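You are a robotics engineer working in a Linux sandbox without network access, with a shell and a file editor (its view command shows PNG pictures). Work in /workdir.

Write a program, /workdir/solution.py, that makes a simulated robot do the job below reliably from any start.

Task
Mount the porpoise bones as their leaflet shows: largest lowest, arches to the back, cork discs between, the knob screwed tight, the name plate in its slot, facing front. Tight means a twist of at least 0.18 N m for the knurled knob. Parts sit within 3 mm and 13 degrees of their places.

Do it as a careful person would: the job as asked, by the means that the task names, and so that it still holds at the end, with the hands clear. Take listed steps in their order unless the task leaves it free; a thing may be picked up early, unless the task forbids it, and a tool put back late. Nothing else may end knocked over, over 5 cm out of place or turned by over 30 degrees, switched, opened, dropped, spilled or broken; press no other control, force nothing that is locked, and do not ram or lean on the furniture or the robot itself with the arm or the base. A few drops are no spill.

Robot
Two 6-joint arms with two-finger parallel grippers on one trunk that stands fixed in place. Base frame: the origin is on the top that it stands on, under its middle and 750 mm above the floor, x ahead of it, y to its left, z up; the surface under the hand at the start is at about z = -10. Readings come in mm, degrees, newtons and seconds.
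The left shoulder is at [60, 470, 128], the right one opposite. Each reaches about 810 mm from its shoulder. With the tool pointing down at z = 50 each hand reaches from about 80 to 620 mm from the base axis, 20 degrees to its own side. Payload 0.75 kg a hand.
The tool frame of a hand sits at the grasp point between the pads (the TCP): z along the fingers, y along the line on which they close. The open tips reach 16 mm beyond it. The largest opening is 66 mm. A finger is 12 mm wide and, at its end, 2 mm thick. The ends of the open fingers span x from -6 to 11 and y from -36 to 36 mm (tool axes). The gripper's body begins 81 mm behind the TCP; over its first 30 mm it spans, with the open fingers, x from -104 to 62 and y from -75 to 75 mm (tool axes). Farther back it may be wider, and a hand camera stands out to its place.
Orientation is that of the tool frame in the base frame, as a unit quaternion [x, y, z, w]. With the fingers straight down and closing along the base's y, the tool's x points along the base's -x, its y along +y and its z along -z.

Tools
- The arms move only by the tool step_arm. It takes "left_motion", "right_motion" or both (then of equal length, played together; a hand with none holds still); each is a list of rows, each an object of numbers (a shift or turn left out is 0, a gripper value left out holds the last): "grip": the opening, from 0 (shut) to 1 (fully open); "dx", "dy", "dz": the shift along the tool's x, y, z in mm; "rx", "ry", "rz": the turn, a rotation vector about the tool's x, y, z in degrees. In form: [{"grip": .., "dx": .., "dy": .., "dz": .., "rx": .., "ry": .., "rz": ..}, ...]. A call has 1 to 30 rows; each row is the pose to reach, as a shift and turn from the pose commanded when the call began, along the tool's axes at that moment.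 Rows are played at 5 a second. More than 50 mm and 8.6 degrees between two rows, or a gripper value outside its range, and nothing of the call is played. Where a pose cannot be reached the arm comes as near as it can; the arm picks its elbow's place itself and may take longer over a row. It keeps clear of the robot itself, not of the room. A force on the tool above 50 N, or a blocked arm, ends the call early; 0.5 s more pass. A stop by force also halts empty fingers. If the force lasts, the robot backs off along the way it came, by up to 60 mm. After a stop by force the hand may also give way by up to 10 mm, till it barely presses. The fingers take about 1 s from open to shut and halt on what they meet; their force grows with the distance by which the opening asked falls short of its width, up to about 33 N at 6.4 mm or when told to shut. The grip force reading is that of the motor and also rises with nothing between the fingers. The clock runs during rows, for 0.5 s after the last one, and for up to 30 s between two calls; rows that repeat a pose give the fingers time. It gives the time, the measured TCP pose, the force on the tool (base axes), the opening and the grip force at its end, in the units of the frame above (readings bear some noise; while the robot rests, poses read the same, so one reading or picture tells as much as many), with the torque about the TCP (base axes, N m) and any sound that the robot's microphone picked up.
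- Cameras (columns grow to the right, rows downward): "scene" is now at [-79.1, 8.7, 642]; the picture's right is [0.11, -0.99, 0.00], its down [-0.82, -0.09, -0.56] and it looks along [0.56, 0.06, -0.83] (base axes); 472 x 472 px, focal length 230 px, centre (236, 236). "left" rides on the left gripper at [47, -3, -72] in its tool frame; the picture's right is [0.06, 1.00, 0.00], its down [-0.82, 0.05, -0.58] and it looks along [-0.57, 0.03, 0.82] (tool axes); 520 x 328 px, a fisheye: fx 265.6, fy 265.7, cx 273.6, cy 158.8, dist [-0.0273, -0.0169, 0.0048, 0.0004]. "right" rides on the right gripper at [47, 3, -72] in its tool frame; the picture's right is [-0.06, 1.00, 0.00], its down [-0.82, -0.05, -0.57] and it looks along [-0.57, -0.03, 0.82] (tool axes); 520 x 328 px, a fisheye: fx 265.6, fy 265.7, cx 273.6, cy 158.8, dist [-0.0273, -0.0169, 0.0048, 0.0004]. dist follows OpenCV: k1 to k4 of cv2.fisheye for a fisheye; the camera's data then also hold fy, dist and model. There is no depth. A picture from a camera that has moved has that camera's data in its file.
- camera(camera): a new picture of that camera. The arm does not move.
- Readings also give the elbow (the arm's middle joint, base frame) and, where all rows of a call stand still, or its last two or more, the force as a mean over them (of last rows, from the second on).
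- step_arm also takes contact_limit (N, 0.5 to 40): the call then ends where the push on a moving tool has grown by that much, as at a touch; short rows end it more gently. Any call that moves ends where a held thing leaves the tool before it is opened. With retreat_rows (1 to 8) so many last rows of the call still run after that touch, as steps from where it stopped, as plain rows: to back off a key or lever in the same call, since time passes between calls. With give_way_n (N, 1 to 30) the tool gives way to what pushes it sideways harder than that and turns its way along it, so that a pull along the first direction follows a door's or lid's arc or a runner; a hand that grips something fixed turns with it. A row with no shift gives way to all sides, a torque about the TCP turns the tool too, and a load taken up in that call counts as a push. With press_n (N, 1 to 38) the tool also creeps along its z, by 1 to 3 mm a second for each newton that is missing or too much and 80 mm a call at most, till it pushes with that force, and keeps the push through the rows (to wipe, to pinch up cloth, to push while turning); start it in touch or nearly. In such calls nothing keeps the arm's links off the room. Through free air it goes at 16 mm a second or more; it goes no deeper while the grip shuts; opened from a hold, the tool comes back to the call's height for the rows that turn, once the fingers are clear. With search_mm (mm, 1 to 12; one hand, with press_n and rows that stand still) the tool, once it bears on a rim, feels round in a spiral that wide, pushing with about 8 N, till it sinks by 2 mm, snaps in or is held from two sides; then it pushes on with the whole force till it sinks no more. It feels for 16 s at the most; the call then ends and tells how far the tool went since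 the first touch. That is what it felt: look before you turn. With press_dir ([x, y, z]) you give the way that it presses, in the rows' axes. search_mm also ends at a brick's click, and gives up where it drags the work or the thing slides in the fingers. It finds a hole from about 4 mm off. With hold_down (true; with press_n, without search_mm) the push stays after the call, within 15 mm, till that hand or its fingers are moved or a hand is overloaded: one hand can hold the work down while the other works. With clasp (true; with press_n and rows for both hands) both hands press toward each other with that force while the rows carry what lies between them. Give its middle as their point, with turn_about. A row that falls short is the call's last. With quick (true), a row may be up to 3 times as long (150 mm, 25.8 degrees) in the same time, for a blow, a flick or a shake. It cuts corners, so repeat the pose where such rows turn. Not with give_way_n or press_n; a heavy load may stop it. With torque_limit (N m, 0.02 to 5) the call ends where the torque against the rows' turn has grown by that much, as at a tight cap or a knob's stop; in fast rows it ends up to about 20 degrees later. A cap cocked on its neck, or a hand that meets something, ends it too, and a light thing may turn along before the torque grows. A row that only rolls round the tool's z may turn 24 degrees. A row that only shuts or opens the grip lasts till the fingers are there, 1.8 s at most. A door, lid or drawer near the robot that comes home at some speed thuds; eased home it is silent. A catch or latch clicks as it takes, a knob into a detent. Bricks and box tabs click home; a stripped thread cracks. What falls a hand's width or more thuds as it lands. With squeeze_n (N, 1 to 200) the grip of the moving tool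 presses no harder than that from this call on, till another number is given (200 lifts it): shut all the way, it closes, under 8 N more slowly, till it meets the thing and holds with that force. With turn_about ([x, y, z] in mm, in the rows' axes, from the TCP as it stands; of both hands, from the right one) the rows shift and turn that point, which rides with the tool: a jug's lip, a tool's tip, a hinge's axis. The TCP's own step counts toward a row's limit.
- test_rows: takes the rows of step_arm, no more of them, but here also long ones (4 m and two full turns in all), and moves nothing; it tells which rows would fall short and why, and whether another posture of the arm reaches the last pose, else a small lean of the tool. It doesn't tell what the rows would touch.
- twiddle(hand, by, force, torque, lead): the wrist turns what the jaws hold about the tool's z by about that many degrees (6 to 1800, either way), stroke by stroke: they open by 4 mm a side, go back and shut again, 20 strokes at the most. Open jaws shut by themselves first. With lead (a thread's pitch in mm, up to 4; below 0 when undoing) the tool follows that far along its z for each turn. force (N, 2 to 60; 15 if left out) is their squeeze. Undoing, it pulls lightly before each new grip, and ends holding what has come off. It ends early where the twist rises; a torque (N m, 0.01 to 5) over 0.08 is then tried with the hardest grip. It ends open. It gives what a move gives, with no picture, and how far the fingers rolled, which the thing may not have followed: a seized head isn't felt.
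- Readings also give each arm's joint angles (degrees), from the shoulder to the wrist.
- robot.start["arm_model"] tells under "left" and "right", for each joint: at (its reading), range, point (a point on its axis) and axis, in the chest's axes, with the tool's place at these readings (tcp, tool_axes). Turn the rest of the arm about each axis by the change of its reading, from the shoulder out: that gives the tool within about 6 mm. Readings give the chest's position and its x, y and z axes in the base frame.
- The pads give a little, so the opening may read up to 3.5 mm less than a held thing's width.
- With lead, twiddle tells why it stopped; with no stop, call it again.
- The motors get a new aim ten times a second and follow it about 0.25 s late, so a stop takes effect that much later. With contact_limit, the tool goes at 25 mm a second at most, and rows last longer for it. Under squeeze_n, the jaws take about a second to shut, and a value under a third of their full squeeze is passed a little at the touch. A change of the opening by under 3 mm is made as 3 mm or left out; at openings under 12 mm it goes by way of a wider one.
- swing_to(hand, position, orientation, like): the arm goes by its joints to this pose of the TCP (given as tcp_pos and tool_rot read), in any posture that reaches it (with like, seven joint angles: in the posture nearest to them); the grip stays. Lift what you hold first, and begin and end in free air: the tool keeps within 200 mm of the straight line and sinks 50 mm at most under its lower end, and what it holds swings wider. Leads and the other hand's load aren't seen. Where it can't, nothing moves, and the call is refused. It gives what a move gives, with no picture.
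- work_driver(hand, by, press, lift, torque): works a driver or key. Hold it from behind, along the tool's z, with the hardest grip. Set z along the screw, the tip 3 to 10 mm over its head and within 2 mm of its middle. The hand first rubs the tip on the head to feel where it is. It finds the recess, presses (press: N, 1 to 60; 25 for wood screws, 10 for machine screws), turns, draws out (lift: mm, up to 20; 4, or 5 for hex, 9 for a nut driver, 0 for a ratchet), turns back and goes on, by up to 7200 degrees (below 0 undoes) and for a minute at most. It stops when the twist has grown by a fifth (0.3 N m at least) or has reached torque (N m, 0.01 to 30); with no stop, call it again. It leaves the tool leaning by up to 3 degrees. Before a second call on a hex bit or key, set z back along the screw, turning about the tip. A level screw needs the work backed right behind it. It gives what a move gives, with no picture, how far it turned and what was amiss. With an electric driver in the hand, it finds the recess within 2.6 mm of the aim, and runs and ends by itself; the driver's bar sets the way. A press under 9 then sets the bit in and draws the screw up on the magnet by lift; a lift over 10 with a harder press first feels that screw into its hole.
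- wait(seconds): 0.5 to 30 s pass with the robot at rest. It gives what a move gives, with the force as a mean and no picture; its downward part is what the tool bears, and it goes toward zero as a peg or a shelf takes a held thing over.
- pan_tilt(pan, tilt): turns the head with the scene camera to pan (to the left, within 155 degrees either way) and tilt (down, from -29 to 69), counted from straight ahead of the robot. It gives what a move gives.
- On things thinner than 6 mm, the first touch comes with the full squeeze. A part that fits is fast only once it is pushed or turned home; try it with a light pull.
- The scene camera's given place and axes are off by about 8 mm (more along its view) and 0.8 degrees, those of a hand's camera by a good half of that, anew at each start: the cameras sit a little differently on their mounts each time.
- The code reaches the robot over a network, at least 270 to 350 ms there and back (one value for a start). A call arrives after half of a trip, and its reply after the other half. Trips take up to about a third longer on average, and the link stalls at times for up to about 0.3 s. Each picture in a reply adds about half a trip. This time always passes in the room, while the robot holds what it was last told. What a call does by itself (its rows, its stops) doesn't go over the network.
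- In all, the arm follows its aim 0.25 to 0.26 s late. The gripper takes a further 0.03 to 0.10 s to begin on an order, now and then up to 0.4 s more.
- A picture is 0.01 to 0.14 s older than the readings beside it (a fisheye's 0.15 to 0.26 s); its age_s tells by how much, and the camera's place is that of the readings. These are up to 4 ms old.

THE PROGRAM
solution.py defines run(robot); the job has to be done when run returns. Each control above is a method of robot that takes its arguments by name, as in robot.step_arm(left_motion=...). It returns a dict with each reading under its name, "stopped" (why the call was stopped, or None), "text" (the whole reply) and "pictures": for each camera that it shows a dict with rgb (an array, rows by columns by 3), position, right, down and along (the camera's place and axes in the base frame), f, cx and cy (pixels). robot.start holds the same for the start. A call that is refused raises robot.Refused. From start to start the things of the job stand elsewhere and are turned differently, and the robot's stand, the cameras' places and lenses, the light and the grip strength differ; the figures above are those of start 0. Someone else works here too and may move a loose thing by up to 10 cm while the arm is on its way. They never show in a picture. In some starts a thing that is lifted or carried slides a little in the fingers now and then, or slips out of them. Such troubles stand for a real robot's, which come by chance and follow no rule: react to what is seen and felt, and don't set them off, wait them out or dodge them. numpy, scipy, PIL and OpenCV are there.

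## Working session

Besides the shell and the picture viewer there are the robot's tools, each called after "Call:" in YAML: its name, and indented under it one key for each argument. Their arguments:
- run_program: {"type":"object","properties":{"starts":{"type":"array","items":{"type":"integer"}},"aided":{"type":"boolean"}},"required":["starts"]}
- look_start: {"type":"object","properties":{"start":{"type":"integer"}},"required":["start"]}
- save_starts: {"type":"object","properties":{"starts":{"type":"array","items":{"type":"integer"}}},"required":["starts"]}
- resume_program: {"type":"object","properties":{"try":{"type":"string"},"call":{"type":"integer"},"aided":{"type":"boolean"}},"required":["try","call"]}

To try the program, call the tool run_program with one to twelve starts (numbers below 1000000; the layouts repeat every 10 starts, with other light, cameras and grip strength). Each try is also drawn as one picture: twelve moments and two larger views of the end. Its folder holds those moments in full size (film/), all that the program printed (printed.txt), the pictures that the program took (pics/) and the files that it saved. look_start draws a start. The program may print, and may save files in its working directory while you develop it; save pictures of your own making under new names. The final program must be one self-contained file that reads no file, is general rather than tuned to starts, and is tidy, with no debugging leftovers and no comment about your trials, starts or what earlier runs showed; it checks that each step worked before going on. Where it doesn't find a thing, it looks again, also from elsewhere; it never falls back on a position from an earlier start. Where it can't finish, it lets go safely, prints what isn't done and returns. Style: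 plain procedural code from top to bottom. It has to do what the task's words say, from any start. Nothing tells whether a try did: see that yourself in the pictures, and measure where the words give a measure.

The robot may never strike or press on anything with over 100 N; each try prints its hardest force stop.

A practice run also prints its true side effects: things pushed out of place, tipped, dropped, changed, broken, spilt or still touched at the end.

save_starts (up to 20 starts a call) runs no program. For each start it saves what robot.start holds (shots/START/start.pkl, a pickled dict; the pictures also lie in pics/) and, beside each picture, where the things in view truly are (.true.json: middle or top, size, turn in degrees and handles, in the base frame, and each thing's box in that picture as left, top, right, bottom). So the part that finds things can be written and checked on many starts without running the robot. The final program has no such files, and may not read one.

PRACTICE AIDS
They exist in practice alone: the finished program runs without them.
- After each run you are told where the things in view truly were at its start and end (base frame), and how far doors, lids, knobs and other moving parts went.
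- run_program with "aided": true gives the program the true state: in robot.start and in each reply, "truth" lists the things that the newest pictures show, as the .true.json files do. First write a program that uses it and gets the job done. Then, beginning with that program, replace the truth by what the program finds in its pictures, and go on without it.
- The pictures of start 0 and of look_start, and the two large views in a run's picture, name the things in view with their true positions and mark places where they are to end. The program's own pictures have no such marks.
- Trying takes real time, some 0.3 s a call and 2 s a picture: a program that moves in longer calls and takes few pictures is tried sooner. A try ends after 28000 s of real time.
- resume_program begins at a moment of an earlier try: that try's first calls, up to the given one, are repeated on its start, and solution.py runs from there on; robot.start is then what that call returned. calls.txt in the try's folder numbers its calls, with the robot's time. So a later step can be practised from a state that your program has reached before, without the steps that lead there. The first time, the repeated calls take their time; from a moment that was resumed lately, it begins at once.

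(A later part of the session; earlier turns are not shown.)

Call:
run_program:
  starts: [89,91,92,93,94,95,97,98,99,100,105,106]
  aided: true

```text
start 89: the program ran to its end; ended at 1374 s after 772 calls; force stops 0; side effects: none; picture: runs/033_start89/film.png
truly, at the start (base frame, mm): largest vertebra middle [455.0, -243.0, 10.0], turned -79.0 degrees; cork disc middle [189.0, 26.0, 9.0], turned -83.0 degrees; second largest vertebra middle [403.0, 188.0, 10.0], turned -89.0 degrees; cork disc middle [195.0, -27.0, 9.0], turned -83.0 degrees; third largest vertebra middle [267.0, 176.0, 9.0], turned -78.0 degrees; cork disc middle [201.0, -80.0, 9.0], turned -83.0 degrees; third smallest vertebra middle [344.0, -263.0, 8.0], turned 22.0 degrees; cork disc middle [207.0, -133.0, 9.0], turned -83.0 degrees; second smallest vertebra middle [325.0, -156.0, 8.0], turned -76.0 degrees; cork disc middle [214.0, -186.0, 9.0], turned -83.0 degrees; smallest vertebra middle [333.0, 79.0, 7.0], turned -88.0 degrees; name plate middle [171.0, 142.0, 12.0], turned -83.0 degrees; knurled knob middle [223.0, -271.0, 8.0], turned -83.0 degrees
truly, at the end (base frame, mm): largest vertebra middle [367.0, -34.0, 44.0], turned -84.0 degrees; cork disc middle [342.0, -37.0, 177.0], turned -136.0 degrees; second largest vertebra middle [364.0, -35.0, 76.0], turned -84.0 degrees; third largest vertebra middle [361.0, -36.0, 106.0], turned -85.0 degrees; third smallest vertebra middle [358.0, -36.0, 135.0], turned -86.0 degrees; second smallest vertebra middle [355.0, -37.0, 164.0], turned -87.0 degrees; cork disc middle [342.0, -37.0, 60.0], turned -85.0 degrees; smallest vertebra middle [351.0, -37.0, 191.0], turned -87.0 degrees; name plate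 middle [287.0, -43.0, 36.0], turned -84.0 degrees; knurled knob middle [342.0, -37.0, 213.0], turned 13.0 degrees
All parts are mounted.

start 91: the program ran to its end; ended at 1343 s after 658 calls; force stops 0; side effects: none; picture: runs/033_start91/film.png
truly, at the start (base frame, mm): largest vertebra middle [329.0, -262.0, 14.0], turned -90.0 degrees; cork disc middle [133.0, 27.0, 13.0], turned -94.0 degrees; second largest vertebra middle [354.0, 138.0, 13.0], turned -100.0 degrees; cork disc middle [130.0, -22.0, 13.0], turned -94.0 degrees; third largest vertebra middle [239.0, 195.0, 13.0], turned 125.0 degrees; cork disc middle [126.0, -71.0, 13.0], turned -94.0 degrees; third smallest vertebra middle [105.0, -340.0, 9.0], turned 141.0 degrees; cork disc middle [123.0, -121.0, 13.0], turned -94.0 degrees; second smallest vertebra middle [225.0, -161.0, 12.0], turned -87.0 degrees; cork disc middle [119.0, -170.0, 13.0], turned -94.0 degrees; smallest vertebra middle [178.0, 62.0, 11.0], turned 177.0 degrees; name plate middle [136.0, 135.0, 15.0], turned -94.0 degrees; knurled knob middle [114.0, -249.0, 12.0], turned -94.0 degrees; bone display stand middle [256.0, -56.0, 102.0], turned -94.0 degrees; tail bone leaflet middle [498.0, -73.0, 132.0], turned -94.0 degrees; tail bone project board middle [344.0, -62.0, 3.0], turned -94.0 degrees
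truly, at the end (base frame, mm): largest vertebra middle [286.0, -57.0, 45.0], turned -93.0 degrees; second largest vertebra middle [283.0, -57.0, 74.0], turned -93.0 degrees; third largest vertebra middle [280.0, -56.0, 102.0], turned -93.0 degrees; third smallest vertebra middle [277.0, -56.0, 129.0], turned -93.0 degrees; second smallest vertebra middle [274.0, -56.0, 155.0], turned -93.0 degrees; smallest vertebra middle [271.0, -56.0, 180.0], turned -95.0 degrees; name plate middle [211.0, -53.0, 38.0], turned -92.0 degrees; knurled knob middle [263.0, -56.0, 201.0], turned 94.0 degrees; bone display stand middle [258.0, -55.0, 102.0], turned -93.0 degrees
All parts are mounted.

start 92: the program ran to its end; ended at 1439 s after 785 calls; force stops 0; side effects: none; picture: runs/033_start92/film.png
truly, at the start (base frame, mm): largest vertebra middle [477.0, -180.0, 14.0], turned -88.0 degrees; cork disc middle [265.0, 34.0, 12.0], turned -89.0 degrees; second largest vertebra middle [435.0, 196.0, 13.0], turned 91.0 degrees; cork disc middle [266.0, -14.0, 12.0], turned -89.0 degrees; third largest vertebra middle [325.0, 194.0, 12.0], turned 97.0 degrees; cork disc middle [267.0, -61.0, 12.0], turned -89.0 degrees; third smallest vertebra middle [328.0, -313.0, 12.0], turned 176.0 degrees; cork disc middle [268.0, -109.0, 12.0], turned -89.0 degrees; second smallest vertebra middle [316.0, -180.0, 12.0], turned -109.0 degrees; cork disc middle [270.0, -157.0, 12.0], turned -89.0 degrees; smallest vertebra middle [397.0, 70.0, 11.0], turned -94.0 degrees; name plate middle [258.0, 139.0, 15.0], turned -89.0 degrees; knurled knob middle [243.0, -224.0, 12.0], turned 24.0 degrees; bone display stand middle [391.0, -34.0, 99.0], turned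 -89.0 degrees; tail bone project board middle [476.0, -32.0, 3.0], turned -89.0 degrees; tail bone leaflet middle [622.0, -26.0, 125.0], turned -89.0 degrees
truly, at the end (base frame, mm): largest vertebra middle [418.0, -33.0, 44.0], turned -90.0 degrees; second largest vertebra middle [415.0, -33.0, 72.0], turned -89.0 degrees; third largest vertebra middle [412.0, -33.0, 99.0], turned -89.0 degrees; third smallest vertebra middle [409.0, -33.0, 125.0], turned -90.0 degrees; second smallest vertebra middle [406.0, -33.0, 150.0], turned -90.0 degrees; smallest vertebra middle [404.0, -34.0, 175.0], turned -91.0 degrees; name plate middle [345.0, -34.0, 37.0], turned -90.0 degrees; knurled knob middle [395.0, -33.0, 194.0], turned 1.0 degrees
543 knob: stopped in row 6 (right hand): the held thing left the tool
All parts are mounted.

start 93: the program ran to its end; ended at 1364 s after 734 calls; force stops 0; side effects: none; picture: runs/033_start93/film.png
truly, at the start (base frame, mm): largest vertebra middle [363.0, -323.0, 9.0], turned -92.0 degrees; cork disc middle [158.0, 18.0, 10.0], turned -89.0 degrees; second largest vertebra middle [357.0, 141.0, 11.0], turned -95.0 degrees; cork disc middle [159.0, -29.0, 10.0], turned -89.0 degrees; third largest vertebra middle [243.0, 228.0, 7.0], turned 73.0 degrees; cork disc middle [160.0, -75.0, 10.0], turned -89.0 degrees; third smallest vertebra middle [199.0, -328.0, 6.0], turned -5.0 degrees; cork disc middle [161.0, -122.0, 10.0], turned -89.0 degrees; second smallest vertebra middle [328.0, -204.0, 10.0], turned 99.0 degrees; cork disc middle [162.0, -169.0, 10.0], turned -89.0 degrees; smallest vertebra middle [210.0, 113.0, 9.0], turned -105.0 degrees; name plate middle [152.0, 121.0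, 13.0], turned -89.0 degrees; knurled knob middle [155.0, -260.0, 10.0], turned -76.0 degrees
truly, at the end (base frame, mm): largest vertebra middle [307.0, -48.0, 41.0], turned -86.0 degrees; second largest vertebra middle [305.0, -49.0, 69.0], turned -89.0 degrees; third largest vertebra middle [302.0, -50.0, 95.0], turned -90.0 degrees; third smallest vertebra middle [299.0, -50.0, 121.0], turned -90.0 degrees; second smallest vertebra middle [296.0, -50.0, 145.0], turned -91.0 degrees; cork disc middle [286.0, -50.0, 55.0], turned -61.0 degrees; smallest vertebra middle [294.0, -50.0, 169.0], turned -93.0 degrees; name plate middle [236.0, -50.0, 34.0], turned -90.0 degrees; knurled knob middle [285.0, -50.0, 188.0], turned -96.0 degrees; bone display stand middle [280.0, -50.0, 95.0], turned -90.0 degrees
326 bone 4: the bone 4 is not where it was
All parts are mounted.

start 94: the program ran to its end; ended at 2748 s after 1376 calls; force stops 0; side effects: none; picture: runs/033_start94/film.png
truly, at the start (base frame, mm): largest vertebra middle [462.0, -371.0, 15.0], turned -162.0 degrees; cork disc middle [224.0, 25.0, 14.0], turned -94.0 degrees; second largest vertebra middle [454.0, 142.0, 15.0], turned -100.0 degrees; cork disc middle [220.0, -26.0, 14.0], turned -94.0 degrees; third largest vertebra middle [323.0, 154.0, 14.0], turned -89.0 degrees; cork disc middle [217.0, -77.0, 14.0], turned -94.0 degrees; third smallest vertebra middle [308.0, -342.0, 14.0], turned 92.0 degrees; cork disc middle [214.0, -128.0, 14.0], turned -94.0 degrees; second smallest vertebra middle [405.0, -227.0, 13.0], turned 58.0 degrees; cork disc middle [210.0, -179.0, 14.0], turned -94.0 degrees; smallest vertebra middle [308.0, 56.0, 13.0], turned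 -100.0 degrees; name plate middle [226.0, 139.0, 17.0], turned -94.0 degrees; knurled knob middle [213.0, -232.0, 13.0], turned 15.0 degrees; bone display stand middle [352.0, -60.0, 108.0], turned -94.0 degrees; tail bone project board middle [444.0, -66.0, 4.0], turned -94.0 degrees; tail bone leaflet middle [602.0, -75.0, 132.0], turned -94.0 degrees
truly, at the end (base frame, mm): largest vertebra middle [378.0, -60.0, 48.0], turned -97.0 degrees; second largest vertebra middle [375.0, -59.0, 78.0], turned -95.0 degrees; cork disc middle [354.0, -57.0, 93.0], turned -138.0 degrees; third largest vertebra middle [372.0, -60.0, 107.0], turned -100.0 degrees; third smallest vertebra middle [369.0, -60.0, 135.0], turned -100.0 degrees; second smallest vertebra middle [365.0, -60.0, 163.0], turned -101.0 degrees; smallest vertebra middle [362.0, -59.0, 189.0], turned -104.0 degrees; name plate middle [300.0, -50.0, 40.0], turned -98.0 degrees; knurled knob middle [353.0, -57.0, 210.0], turned -95.0 degrees
348 bone 4: the bone 4 is not where it was
813 name plate: the name plate does not sit in its slot
886 name plate: the name plate does not sit in its slot
923 name plate: the name plate is not where it was
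1066 name plate: stopped in row 8 (left hand): the held thing left the tool
name plate: not found, or not lying so that it can be mounted
Not done: name plate

start 95: the program ran to its end; ended at 1599 s after 895 calls; force stops 0; side effects: none; picture: runs/033_start95/film.png
truly, at the start (base frame, mm): largest vertebra middle [371.0, -222.0, 10.0], turned -79.0 degrees; cork disc middle [119.0, 29.0, 9.0], turned -83.0 degrees; second largest vertebra middle [300.0, 135.0, 9.0], turned -94.0 degrees; cork disc middle [125.0, -21.0, 9.0], turned -83.0 degrees; third largest vertebra middle [272.0, 271.0, 5.0], turned -62.0 degrees; cork disc middle [131.0, -71.0, 9.0], turned -83.0 degrees; third smallest vertebra middle [249.0, -280.0, 9.0], turned 126.0 degrees; cork disc middle [137.0, -121.0, 9.0], turned -83.0 degrees; second smallest vertebra middle [248.0, -141.0, 8.0], turned -76.0 degrees; cork disc middle [143.0, -171.0, 9.0], turned -83.0 degrees; smallest vertebra middle [364.0, -56.0, 8.0], turned -170.0 degrees; name plate middle [101.0, 138.0, 11.0], turned -83.0 degrees; knurled knob middle [153.0, -250.0, 8.0], turned -83.0 degrees; bone display stand middle [258.0, -30.0, 101.0], turned -83.0 degrees; tail bone project board middle [347.0, -19.0, -1.0], turned -83.0 degrees; tail bone leaflet middle [501.0, 1.0, 128.0], turned -83.0 degrees
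truly, at the end (base frame, mm): largest vertebra middle [287.0, -28.0, 42.0], turned -84.0 degrees; second largest vertebra middle [284.0, -29.0, 72.0], turned -84.0 degrees; third largest vertebra middle [281.0, -28.0, 100.0], turned -83.0 degrees; third smallest vertebra middle [278.0, -29.0, 128.0], turned -85.0 degrees; second smallest vertebra middle [275.0, -30.0, 154.0], turned -85.0 degrees; cork disc middle [263.0, -30.0, 57.0], turned -77.0 degrees; smallest vertebra middle [272.0, -31.0, 180.0], turned -88.0 degrees; name plate middle [211.0, -38.0, 35.0], turned -83.0 degrees; knurled knob middle [263.0, -31.0, 200.0], turned 60.0 degrees
814 name plate: the left hand cannot reach its place
All parts are mounted.

start 97: the program ran to its end; ended at 1393 s after 738 calls; force stops 0; side effects: none; picture: runs/033_start97/film.png
truly, at the start (base frame, mm): largest vertebra middle [346.0, -219.0, 17.0], turned -87.0 degrees; cork disc middle [143.0, 47.0, 15.0], turned -91.0 degrees; second largest vertebra middle [349.0, 165.0, 16.0], turned -97.0 degrees; cork disc middle [142.0, 0.0, 15.0], turned -91.0 degrees; third largest vertebra middle [123.0, 263.0, 12.0], turned 1.0 degrees; cork disc middle [141.0, -47.0, 15.0], turned -91.0 degrees; third smallest vertebra middle [208.0, -287.0, 15.0], turned -128.0 degrees; cork disc middle [141.0, -95.0, 16.0], turned -91.0 degrees; second smallest vertebra middle [241.0, -128.0, 15.0], turned -84.0 degrees; cork disc middle [140.0, -142.0, 16.0], turned -91.0 degrees; smallest vertebra middle [216.0, 109.0, 14.0], turned 19.0 degrees; name plate middle [140.0, 152.0, 18.0], turned -91.0 degrees; knurled knob middle [120.0, -211.0, 15.0], turned -56.0 degrees; bone display stand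 middle [265.0, -25.0, 102.0], turned -91.0 degrees; tail bone project board middle [350.0, -27.0, 6.0], turned -91.0 degrees; tail bone leaflet middle [497.0, -29.0, 136.0], turned -91.0 degrees
truly, at the end (base frame, mm): largest vertebra middle [292.0, -26.0, 47.0], turned -94.0 degrees; second largest vertebra middle [289.0, -26.0, 74.0], turned -94.0 degrees; third largest vertebra middle [286.0, -26.0, 101.0], turned -95.0 degrees; third smallest vertebra middle [283.0, -26.0, 127.0], turned -94.0 degrees; second smallest vertebra middle [280.0, -26.0, 152.0], turned -95.0 degrees; smallest vertebra middle [278.0, -26.0, 177.0], turned -97.0 degrees; name plate middle [220.0, -23.0, 40.0], turned -92.0 degrees; knurled knob middle [269.0, -24.0, 196.0], turned 112.0 degrees
All parts are mounted.

start 98: the program ran to its end; ended at 1563 s after 863 calls; force stops 0; side effects: none; picture: runs/033_start98/film.png
truly, at the start (base frame, mm): largest vertebra middle [417.0, -325.0, 15.0], turned -90.0 degrees; cork disc middle [205.0, -9.0, 14.0], turned -94.0 degrees; second largest vertebra middle [447.0, 111.0, 15.0], turned -100.0 degrees; cork disc middle [201.0, -63.0, 14.0], turned -94.0 degrees; third largest vertebra middle [329.0, 126.0, 14.0], turned -171.0 degrees; cork disc middle [197.0, -116.0, 14.0], turned -94.0 degrees; third smallest vertebra middle [284.0, -379.0, 14.0], turned -107.0 degrees; cork disc middle [193.0, -170.0, 14.0], turned -94.0 degrees; second smallest vertebra middle [305.0, -214.0, 13.0], turned -87.0 degrees; cork disc middle [189.0, -223.0, 14.0], turned -94.0 degrees; smallest vertebra middle [357.0, 17.0, 13.0], turned -99.0 degrees; name plate middle [209.0, 109.0, 17.0], turned -94.0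 degrees; knurled knob middle [183.0, -288.0, 13.0], turned 40.0 degrees; bone display stand middle [338.0, -100.0, 112.0], turned -94.0 degrees; tail bone project board middle [435.0, -107.0, 4.0], turned -94.0 degrees; tail bone leaflet middle [603.0, -120.0, 128.0], turned -94.0 degrees
truly, at the end (base frame, mm): largest vertebra middle [369.0, -105.0, 50.0], turned -100.0 degrees; cork disc middle [343.0, -100.0, 184.0], turned -119.0 degrees; second largest vertebra middle [365.0, -103.0, 81.0], turned -97.0 degrees; cork disc middle [343.0, -101.0, 156.0], turned -118.0 degrees; third largest vertebra middle [362.0, -103.0, 112.0], turned -97.0 degrees; cork disc middle [343.0, -101.0, 127.0], turned -135.0 degrees; third smallest vertebra middle [359.0, -102.0, 141.0], turned -97.0 degrees; cork disc middle [343.0, -100.0, 66.0], turned 120.0 degrees; second smallest vertebra middle [356.0, -102.0, 170.0], turned -99.0 degrees; cork disc middle [343.0, -100.0, 97.0], turned -135.0 degrees; smallest vertebra middle [353.0, -102.0, 197.0], turned -100.0 degrees; name plate middle [287.0, -96.0, 42.0], turned -95.0 degrees; knurled knob middle [343.0, -100.0, 219.0], turned -156.0 degrees; bone display stand middle [338.0, -100.0, 112.0], turned -95.0 degrees
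162 cork disc 1: stopped in row 11 (left hand): the held thing left the tool
All parts are mounted.

start 99: the program ran to its end; ended at 1295 s after 706 calls; force stops 0; side effects: none; picture: runs/033_start99/film.png
truly, at the start (base frame, mm): largest vertebra middle [455.0, -243.0, 10.0], turned -79.0 degrees; cork disc middle [189.0, 26.0, 9.0], turned -83.0 degrees; second largest vertebra middle [403.0, 188.0, 10.0], turned -89.0 degrees; cork disc middle [195.0, -27.0, 9.0], turned -83.0 degrees; third largest vertebra middle [267.0, 176.0, 9.0], turned -78.0 degrees; cork disc middle [201.0, -80.0, 9.0], turned -83.0 degrees; third smallest vertebra middle [344.0, -263.0, 8.0], turned 22.0 degrees; cork disc middle [207.0, -133.0, 9.0], turned -83.0 degrees; second smallest vertebra middle [325.0, -156.0, 8.0], turned -76.0 degrees; cork disc middle [214.0, -186.0, 9.0], turned -83.0 degrees; smallest vertebra middle [333.0, 79.0, 7.0], turned -88.0 degrees; name plate middle [171.0, 142.0, 12.0], turned -83.0 degrees; knurled knob middle [223.0, -271.0, 8.0], turned -83.0 degrees; bone display stand middle [336.0, -38.0, 106.0], turned -83.0 degrees; tail bone project board middle [432.0, -27.0, -2.0], turned -83.0 degrees; tail bone leaflet middle [598.0, -8.0, 124.0], turned -83.0 degrees
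truly, at the end (base frame, mm): largest vertebra middle [367.0, -35.0, 44.0], turned -84.0 degrees; second largest vertebra middle [364.0, -35.0, 76.0], turned -83.0 degrees; third largest vertebra middle [361.0, -36.0, 106.0], turned -85.0 degrees; cork disc middle [342.0, -37.0, 121.0], turned -71.0 degrees; third smallest vertebra middle [358.0, -36.0, 135.0], turned -85.0 degrees; cork disc middle [342.0, -38.0, 91.0], turned -71.0 degrees; second smallest vertebra middle [355.0, -36.0, 164.0], turned -86.0 degrees; smallest vertebra middle [352.0, -36.0, 191.0], turned -87.0 degrees; name plate middle [287.0, -43.0, 36.0], turned -84.0 degrees; knurled knob middle [342.0, -37.0, 213.0], turned 58.0 degrees
All parts are mounted.

start 100: the program ran to its end; ended at 1520 s after 812 calls; force stops 0; side effects: none; picture: runs/033_start100/film.png
truly, at the start (base frame, mm): largest vertebra middle [414.0, -162.0, 8.0], turned -84.0 degrees; cork disc middle [192.0, 98.0, 7.0], turned -88.0 degrees; second largest vertebra middle [395.0, 231.0, 8.0], turned -94.0 degrees; cork disc middle [193.0, 50.0, 7.0], turned -88.0 degrees; third largest vertebra middle [261.0, 284.0, 7.0], turned -144.0 degrees; cork disc middle [195.0, 2.0, 7.0], turned -88.0 degrees; third smallest vertebra middle [293.0, -224.0, 7.0], turned -123.0 degrees; cork disc middle [197.0, -47.0, 7.0], turned -88.0 degrees; second smallest vertebra middle [302.0, -75.0, 6.0], turned -81.0 degrees; cork disc middle [199.0, -95.0, 7.0], turned -88.0 degrees; smallest vertebra middle [325.0, 137.0, 6.0], turned -93.0 degrees; name plate middle [182.0, 205.0, 9.0], turned -88.0 degrees; knurled knob middle [193.0, -164.0, 6.0], turned -33.0 degrees; bone display stand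 middle [320.0, 31.0, 95.0], turned -88.0 degrees; tail bone project board middle [407.0, 35.0, -3.0], turned -88.0 degrees; tail bone leaflet middle [558.0, 41.0, 122.0], turned -88.0 degrees
truly, at the end (base frame, mm): largest vertebra middle [350.0, 29.0, 39.0], turned -87.0 degrees; second largest vertebra middle [347.0, 28.0, 67.0], turned -89.0 degrees; third largest vertebra middle [344.0, 29.0, 95.0], turned -86.0 degrees; third smallest vertebra middle [341.0, 28.0, 122.0], turned -90.0 degrees; second smallest vertebra middle [338.0, 28.0, 147.0], turned -91.0 degrees; smallest vertebra middle [335.0, 28.0, 172.0], turned -92.0 degrees; name plate middle [277.0, 24.0, 32.0], turned -86.0 degrees; knurled knob middle [327.0, 28.0, 192.0], turned -135.0 degrees
All parts are mounted.

start 105: the program ran to its end; ended at 1663 s after 932 calls; force stops 0; side effects: none; picture: runs/033_start105/film.png
truly, at the start (base frame, mm): largest vertebra middle [371.0, -222.0, 10.0], turned -79.0 degrees; cork disc middle [119.0, 29.0, 9.0], turned -83.0 degrees; second largest vertebra middle [300.0, 135.0, 10.0], turned -94.0 degrees; cork disc middle [125.0, -21.0, 9.0], turned -83.0 degrees; third largest vertebra middle [272.0, 271.0, 5.0], turned -62.0 degrees; cork disc middle [131.0, -71.0, 9.0], turned -83.0 degrees; third smallest vertebra middle [249.0, -280.0, 9.0], turned 126.0 degrees; cork disc middle [137.0, -121.0, 9.0], turned -83.0 degrees; second smallest vertebra middle [248.0, -141.0, 8.0], turned -76.0 degrees; cork disc middle [143.0, -171.0, 9.0], turned -83.0 degrees; smallest vertebra middle [364.0, -56.0, 8.0], turned -170.0 degrees; name plate middle [101.0, 138.0, 11.0], turned -83.0 degrees; knurled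 knob middle [153.0, -250.0, 8.0], turned -83.0 degrees
truly, at the end (base frame, mm): largest vertebra middle [287.0, -29.0, 42.0], turned -82.0 degrees; cork disc middle [264.0, -32.0, 141.0], turned -118.0 degrees; second largest vertebra middle [284.0, -28.0, 72.0], turned -78.0 degrees; cork disc middle [264.0, -31.0, 167.0], turned -102.0 degrees; third largest vertebra middle [281.0, -28.0, 100.0], turned -78.0 degrees; cork disc middle [263.0, -31.0, 114.0], turned -120.0 degrees; third smallest vertebra middle [278.0, -29.0, 128.0], turned -79.0 degrees; cork disc middle [263.0, -31.0, 86.0], turned -89.0 degrees; second smallest vertebra middle [275.0, -30.0, 154.0], turned -79.0 degrees; smallest vertebra middle [272.0, -30.0, 180.0], turned -83.0 degrees; name plate middle [207.0, -35.0, 43.0], turned -81.0 degrees; knurled knob middle [263.0, -32.0, 201.0], turned 134.0 degrees
803 name plate: the name plate does not sit in its slot
847 name plate: the left hand cannot reach its place
All parts are mounted.

start 106: the program ran to its end; ended at 1248 s after 696 calls; force stops 0; side effects: none; picture: runs/033_start106/film.png
truly, at the start (base frame, mm): largest vertebra middle [403.0, -311.0, 12.0], turned -88.0 degrees; cork disc middle [183.0, -13.0, 11.0], turned -92.0 degrees; second largest vertebra middle [434.0, 168.0, 12.0], turned 1.0 degrees; cork disc middle [181.0, -65.0, 11.0], turned -92.0 degrees; third largest vertebra middle [296.0, 192.0, 11.0], turned -83.0 degrees; cork disc middle [180.0, -118.0, 11.0], turned -92.0 degrees; third smallest vertebra middle [275.0, -354.0, 11.0], turned 24.0 degrees; cork disc middle [178.0, -170.0, 11.0], turned -92.0 degrees; second smallest vertebra middle [289.0, -209.0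, 10.0], turned -85.0 degrees; cork disc middle [177.0, -223.0, 11.0], turned -92.0 degrees; smallest vertebra middle [177.0, 184.0, 9.0], turned 32.0 degrees; name plate middle [181.0, 103.0, 13.0], turned -92.0 degrees; knurled knob middle [171.0, -279.0, 10.0], turned 165.0 degrees
truly, at the end (base frame, mm): largest vertebra middle [347.0, -97.0, 46.0], turned -93.0 degrees; cork disc middle [322.0, -95.0, 149.0], turned -130.0 degrees; second largest vertebra middle [343.0, -97.0, 77.0], turned -94.0 degrees; cork disc middle [322.0, -96.0, 121.0], turned -130.0 degrees; third largest vertebra middle [340.0, -97.0, 107.0], turned -94.0 degrees; cork disc middle [322.0, -96.0, 177.0], turned -131.0 degrees; third smallest vertebra middle [337.0, -97.0, 135.0], turned -94.0 degrees; cork disc middle [322.0, -95.0, 92.0], turned -69.0 degrees; second smallest vertebra middle [334.0, -96.0, 163.0], turned -94.0 degrees; cork disc middle [321.0, -95.0, 61.0], turned -68.0 degrees; smallest vertebra middle [331.0, -96.0, 190.0], turned -94.0 degrees; name plate middle [267.0, -92.0, 38.0], turned -93.0 degrees; knurled knob middle [321.0, -96.0, 211.0], turned 72.0 degrees; bone display stand middle [316.0, -95.0, 107.0], turned -93.0 degrees
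All parts are mounted.
```

```bash
cd /workdir; wc -l dev/parts/*; cat dev/parts/80_plate.py
```

```text
    41 dev/parts/00_head.py
    27 dev/parts/05_debug.py
    69 dev/parts/10_geom.py
    89 dev/parts/20_kin.py
    82 dev/parts/30_clear.py
   205 dev/parts/40_move.py
    61 dev/parts/50_see.py
   117 dev/parts/55_fit.py
   124 dev/parts/57_shapes.py
    54 dev/parts/60_calib.py
   223 dev/parts/65_things.py
   288 dev/parts/67_find.py
   416 dev/parts/70_pick.py
   207 dev/parts/75_knob.py
   134 dev/parts/80_plate.py
    77 dev/parts/90_run.py
  2214 total


# ---------------------------------------------------------------- the name plate

def in_slot(plate):
    return world["stand"]["pose"] @ pose((SLOT_X * plate["sizes"][0], 0, plate["height"]))


def slot_corner(hand, plate):
    """The corner of the slot's mouth, and that of the plate's foot, which lie in front and away from the hand."""
    x, y, height = plate["sizes"][0] * np.array([-2, -32.8 * SIDE[hand], SLOT_TOP])
    corner = pose((x, y, -plate["height"]))
    return raised(in_slot(plate) @ corner, height), corner


def over_slot(hand, plate, x, y, z, dip, lean):
    """The plate's pose with its corner that far back, toward the hand and up from the slot's corner,
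    with the corner dipped and the top leaning to the front."""
    mouth, corner = slot_corner(hand, plate)
    return mouth @ pose((x, y * SIDE[hand], z), (dip * SIDE[hand], -lean, 0)) @ inv(corner)


def lettering(plate, placed, view):
    """How plainly the picture shows letters where the name would be, with the plate at that pose."""
    camera = camera_of(view)
    band = apply(placed, plate["sizes"][0] * grid([-2], np.arange(-26, 26, 0.5), [-5, -6.5, -8, -9.5]))
    uv = pixels(view, apply(inv(camera), band)).reshape(-1, 4, 2)
    clear = ndimage.minimum_filter1d(sample(clear_part(view), uv, cv2.INTER_NEAREST), 15, axis=0) > 0
    if unit(band.mean(0) - camera[:3, 3]) @ placed[:3, 0] < 0.25 or clear.mean() < 0.3:
        return 0.0
    light = np.log(sample(view["rgb"], uv) @ LIGHT + 10)
    ripple = ndimage.gaussian_filter1d(light, 1.2, axis=0) - ndimage.gaussian_filter1d(light, 5, axis=0)
    return np.median(np.abs(ripple[clear]))


def read_plate(plate):
    """Tell the standing plate's front and top from where its name is: its outline is the same four ways round."""
    place, views = middle_of(plate), []
    hand = nearer_hand(place)
    make_way(hand)
    set_opening(hand, FULL_OPENING)
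    ahead = natural(hand, place) + wrap(heading(plate["pose"][:3, 0]) - natural(hand, place), 180)
    middle = pose(-UP * plate["height"] / 2)
    flips = middle @ pose(turn=[(0, 0, 0), (180, 0, 0), (0, 180, 0), (0, 0, 180)]) @ inv(middle)
    for yaw in sorted((ahead, ahead + 180), key=lambda yaw: abs(wrap(yaw))):
        views += peek(hand, place, [(yaw + turn, pitch, far) for pitch in (30, 20, 10, 0, -10)
                                    for turn in (0, 20, -20, 40, -40, 50, -50) for far in (60, 80)])
        if views and not measure(plate, views, 3, 0, 5):
            raise Trouble("the name plate is not where it was")
        scores = [max([0] + [lettering(plate, plate["pose"] @ flip, view) for view in views]) for flip in flips]
        debug("read", 1000 * np.array(scores))
        if max(scores) > 0.02:
            plate["pose"] = plate["pose"] @ flips[np.argmax(scores)]
            break
    plate["read"] = True


def plate_plan(plate):
    """The cost, the hand and the grasp that suit the plate best."""
    points, plans = obstacles(plate), []
    for hand in HANDS:
        for pitch in (50, 45, 40, 35):
            for along in (14, 22):
                grasp = grasp_of(plate, -90 * SIDE[hand], pitch, along * SIDE[hand])
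                tools = [in_slot(plate) @ grasp] + [over_slot(hand, plate, 0, 0, z, 7, 0) @ grasp for z in (-7, 0)]
                free = min(room(tool, 14, points[points[:, 2] > tool[2, 3]]) for tool in tools)
                cost = taking_cost(hand, plate, grasp, points) + strain(hand, tools[0]) + max(0, 8 - free) ** 2
                can_lean = posture(hand, over_slot(hand, plate, 2, 6, -3, 7, 12) @ grasp) is not None
                plans.append((cost / 2 if free > 2 and can_lean else np.inf, hand, grasp))
                LOG["plans"] = LOG.get("plans", []) + [(plans[-1][0], hand, pitch, along, free)]  # DEBUG
    return min(plans, key=lambda plan: plan[0])


def slot_plate(hand, plate):
    """Lead one lower corner of the held plate into the slot, then right the plate about that corner."""
    def tool_for(*place):
        return over_slot(hand, plate, *place) @ inv(plate["in hand"])

    def reached():
        mouth, corner = slot_corner(hand, plate)
        debug("  corner", (inv(mouth) @ tool_pose(hand) @ plate["in hand"] @ corner)[:3, 3] * [1, SIDE[hand], 1], truly("plate", "stand"))
        return (inv(mouth) @ tool_pose(hand) @ plate["in hand"] @ corner)[:3, 3] * [1, SIDE[hand], 1]

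    def force(x, y, z):
        return in_slot(plate)[:3, :3] @ [x, y * SIDE[hand], z]

    travel(hand, backed(tool_for(2, 6, 9, 7, 12), 25))
    views = [look(hand)]
    for x in (2.3, 2.3, 0.8, 3.8, 1.5, 3):
        slide(hand, tool_for(x, 6, 6, 7, 12))
        view = look(hand)
        measure_held(hand, view)
        if not measure_stand(views + [view], 1, 1):
            raise Trouble("the stand is not where it was")
        views = []
        settle(hand, tool_for(x, 6, 3, 7, 12), 0.7)
        slide(hand, tool_for(x, 6, -2, 7, 12), 2)
        reached()  # DEBUG
        bear(hand, force(-0.6, 0, -3))
        _, y, z = reached()
        slide(hand, tool_for(0, y, min(z, -2), 7, 0), 8, push=force(-0.3, 0, -3))
        slide(hand, tool_for(0, 0, min(reached()[2], -4), 7, 0), 3, push=force(0, -2, -2))
        _, y, z = reached()
        if z < -3:
            slide(hand, tool_for(0, y, -SLOT_TOP * plate["sizes"][0], 0, 0), 6, push=force(0, -1.5, -2))
            reached()  # DEBUG
            if gap(in_slot(plate), tool_pose(hand) @ plate["in hand"])[2] < 4:
                return bear(hand, 0 * UP)
        bear(hand, 0 * UP)
        slide(hand, raised(tool_pose(hand), 6 - z), 5)
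    raise Trouble("the name plate does not go into the slot")


def mount_plate(plate):
    """Take the name plate, set it in its slot and see that it sits there."""
    check_stand(nearer_hand(middle_of(plate)))
    hand, grasp = planned(plate, plate_plan)
    take(hand, plate, grasp)
    slot_plate(hand, plate)
    let_go(hand)
    plate["pose"], plate["sizes"][1] = in_slot(plate), SLOT_TOP * plate["sizes"][0]
    set_opening(hand, 40)
    yaw, views = heading(plate["pose"][:3, 0]), []
    for turn in (55, 15):
        views += peek(hand, plate["pose"][:3, 3], [(yaw - SIDE[hand] * (turn + more), pitch, far) for far in (90, 120)
                                                   for pitch in (30, 20, 40) for more in (0, 15, -15)])
    measure_stand(views)
    if not measure(plate, views, 1.5, 2, 1):
        raise Trouble("the name plate does not show in its slot")
    error = gap(in_slot(plate), plate["pose"])
    debug("plate", error, truly("plate", "stand"))
    if np.linalg.norm(error[:3]) > 2.5 or np.linalg.norm(error[3:]) > 6:
        raise Trouble("the name plate does not sit in its slot")
    world["mounted"].append(plate)
```

```bash
cd /workdir; cat dev/lg.sh; ls runs | tail -15; ls runs/033_start105; wc -l runs/033_start105/log.txt; grep -n -i "plate" runs/033_start105/log.txt | cut -c1-220 | head -60
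```

```text
#!/bin/sh
# lg.sh RUN from to [exclude]
grep -n "" /workdir/runs/$1/log.txt | awk -F'[][]' -v a=$2 -v b=$3 '$2>=a && $2<=b' | grep -v -E "checkpoint|\] stand|${4:-zzz}" | sed 's/  */ /g; s/\[ /[/; s/ \]/]/' | cut -c1-${5:-125}; echo
032_start89
032_start90
032_start96
033_start100
033_start105
033_start106
033_start89
033_start91
033_start92
033_start93
033_start94
033_start95
033_start97
033_start98
033_start99
calls.txt
film
film.png
log.pkl
log.txt
pics
printed.txt
solution.py
state105.pkl
state145.pkl
state183.pkl
state221.pkl
state256.pkl
state289.pkl
state325.pkl
state358.pkl
state388.pkl
state418.pkl
state450.pkl
state496.pkl
state526.pkl
state737.pkl
state740.pkl
state803.pkl
state832.pkl
state847.pkl
state876.pkl
436 runs/033_start105/log.txt
15:[87] find name plate 0.80 [ 94.3 138.9  24.6] 7.12 [0. 0. 1.] 0.00
369:[740] checkpoint name plate
371:[749] measure name plate 1 [ 1.1  0.3  1.1  0.  -0.   0.4] 0.67
373:[749] plan name plate inf left []
374:[749] take name plate left -82.46 0.00
375:[754] measure name plate 2 [-0.1  0.3 -0.4 -0.  -0.  -0.4] 0.79
376:[757] measure name plate 3 [-0.   0.   0.2 -0.   0.   0.1] 0.79
377:[757] measure name plate 1 [ 0.1 -0.   0.1  0.   0.   0. ] 0.75
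379:[762] held name plate [ 0.9  0.2 -0.9  0.1  0.3 -0. ] 0.70 0.85
380:[768] plan name plate 6.68 left []
381:[768] take name plate left -83.22 40.32
382:[773] measure name plate 2 [-0.2 -0.2 -0.4  0.3  0.2  0.1] 0.97
383:[776] measure name plate 3 [ 0.1 -0.  -0.1  0.  -0.   0.1] 0.87
384:[776] measure name plate 1 [ 0.1  0.  -0.   0.   0.   0. ] 0.94
386:[781] held name plate [-0.8  0.4  1.9 -0.1 -0.6  0.1] 0.89 1.00
387:[785] held name plate [ 0.1 -0.   0.  -0.   0.  -0. ] 0.86 0.86
389:[790]   corner [ 2.2  5.3 -0.7] plate(210,-33,28 y-82 t14) stand(259,-31,-3 y-83 t0)
390:[791]   corner [-0.6  5.8 -2.7] plate(208,-33,26 y-82 t14) stand(259,-31,-3 y-83 t0)
391:[792]   corner [-1.2  8.6 -8.4] plate(211,-30,21 y-83 t8) stand(259,-31,-3 y-83 t0)
392:[793]   corner [-0.5 -0.3 -8.8] plate(212,-38,20 y-82 t7) stand(259,-31,-3 y-83 t0)
393:[794]   corner [-0.9 -0.6 -8.4] plate(211,-37,21 y-83 t1) stand(259,-32,-3 y-83 t0)
395:[803] measure name plate 2 [0.9 0.6 0.5 0.2 0.  0.6] 0.79
396:[803] plate [2.5 0.9 0.5 0.2 0.  0.3] plate(212,-37,21 y-83 t0) stand(259,-31,-3 y-83 t0)
397:[803] TROUBLE the name plate does not sit in its slot
400:[826] find name plate 0.75 [205.7 -34.1  49.4] 7.43 [-0.  0.  1.] 0.00
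401:[832] measure name plate 3 [ 0.3 -1.8 -0.6  0.  -0.  -0.2] 0.72
402:[832] measure name plate 3 [ 0.   0.1 -0.   0.  -0.   0. ] 0.72
403:[832] checkpoint name plate
405:[840] measure name plate 1 [ 4.5  3.1 -2.7  0.   0.   0.1] 0.73
407:[840] plan name plate 11.65 left []
408:[840] take name plate left -82.66 40.00
409:[846] measure name plate 2 [-2.2 -1.4 -2.6 -8.1 -6.9 -4.5] 0.61
413:[870] find name plate 0.74 [206.2 -36.9  49.3] 7.33 [-0. -0.  1.] 0.00
414:[876] measure name plate 3 [-0.1  0.5 -0.3  0.  -0.  -0.1] 0.78
415:[876] measure name plate 3 [-0. -0.  0.  0. -0. -0.] 0.77
416:[876] checkpoint name plate
418:[884] measure name plate 1 [ 4.5  2.6 -2.6 -0.  -0.  -0.2] 0.72
420:[884] plan name plate 7.92 right []
421:[884] take name plate right -262.93 45.00
422:[889] measure name plate 2 [-0.2 -0.9 -7.  -0.   0.   1.4] 0.68
423:[892] measure name plate 3 [ 0.2  0.1 -0.7  0.  -0.   0.1] 0.62
424:[892] measure name plate 1 [0. 0. 0. 0. 0. 0.] 0.53
426:[906] held name plate [-0.   0.4 -0.   0.1 -0.   0.2] 0.58 0.50
427:[910] held name plate [ 0.   0.1 -0.  -0.   0.   0.1] 0.65 0.66
429:[916]   corner [ 1.4  7.  -3.6] plate(209,-45,35 y-83 t14) stand(258,-32,-3 y-82 t0)
430:[917]   corner [-2.3  7.9 -6. ] plate(206,-46,32 y-82 t15) stand(258,-32,-3 y-82 t0)
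431:[918]   corner [-4.3  7.5 -9.8] plate(209,-45,28 y-82 t8) stand(258,-32,-3 y-82 t0)
432:[919]   corner [ -6.2  -4.  -10. ] plate(206,-34,28 y-81 t7) stand(258,-32,-3 y-82 t0)
433:[920]   corner [-6.1 -6.1 -9.7] plate(206,-35,29 y-81 t0) stand(258,-32,-3 y-82 t0)
435:[928] measure name plate 2 [0.3 0.  0.7 0.2 0.  0.6] 0.54
436:[928] plate [-0.2  0.4  0.7  0.2  0.   0.6] plate(207,-35,29 y-81 t0) stand(259,-32,-3 y-82 t0)
```

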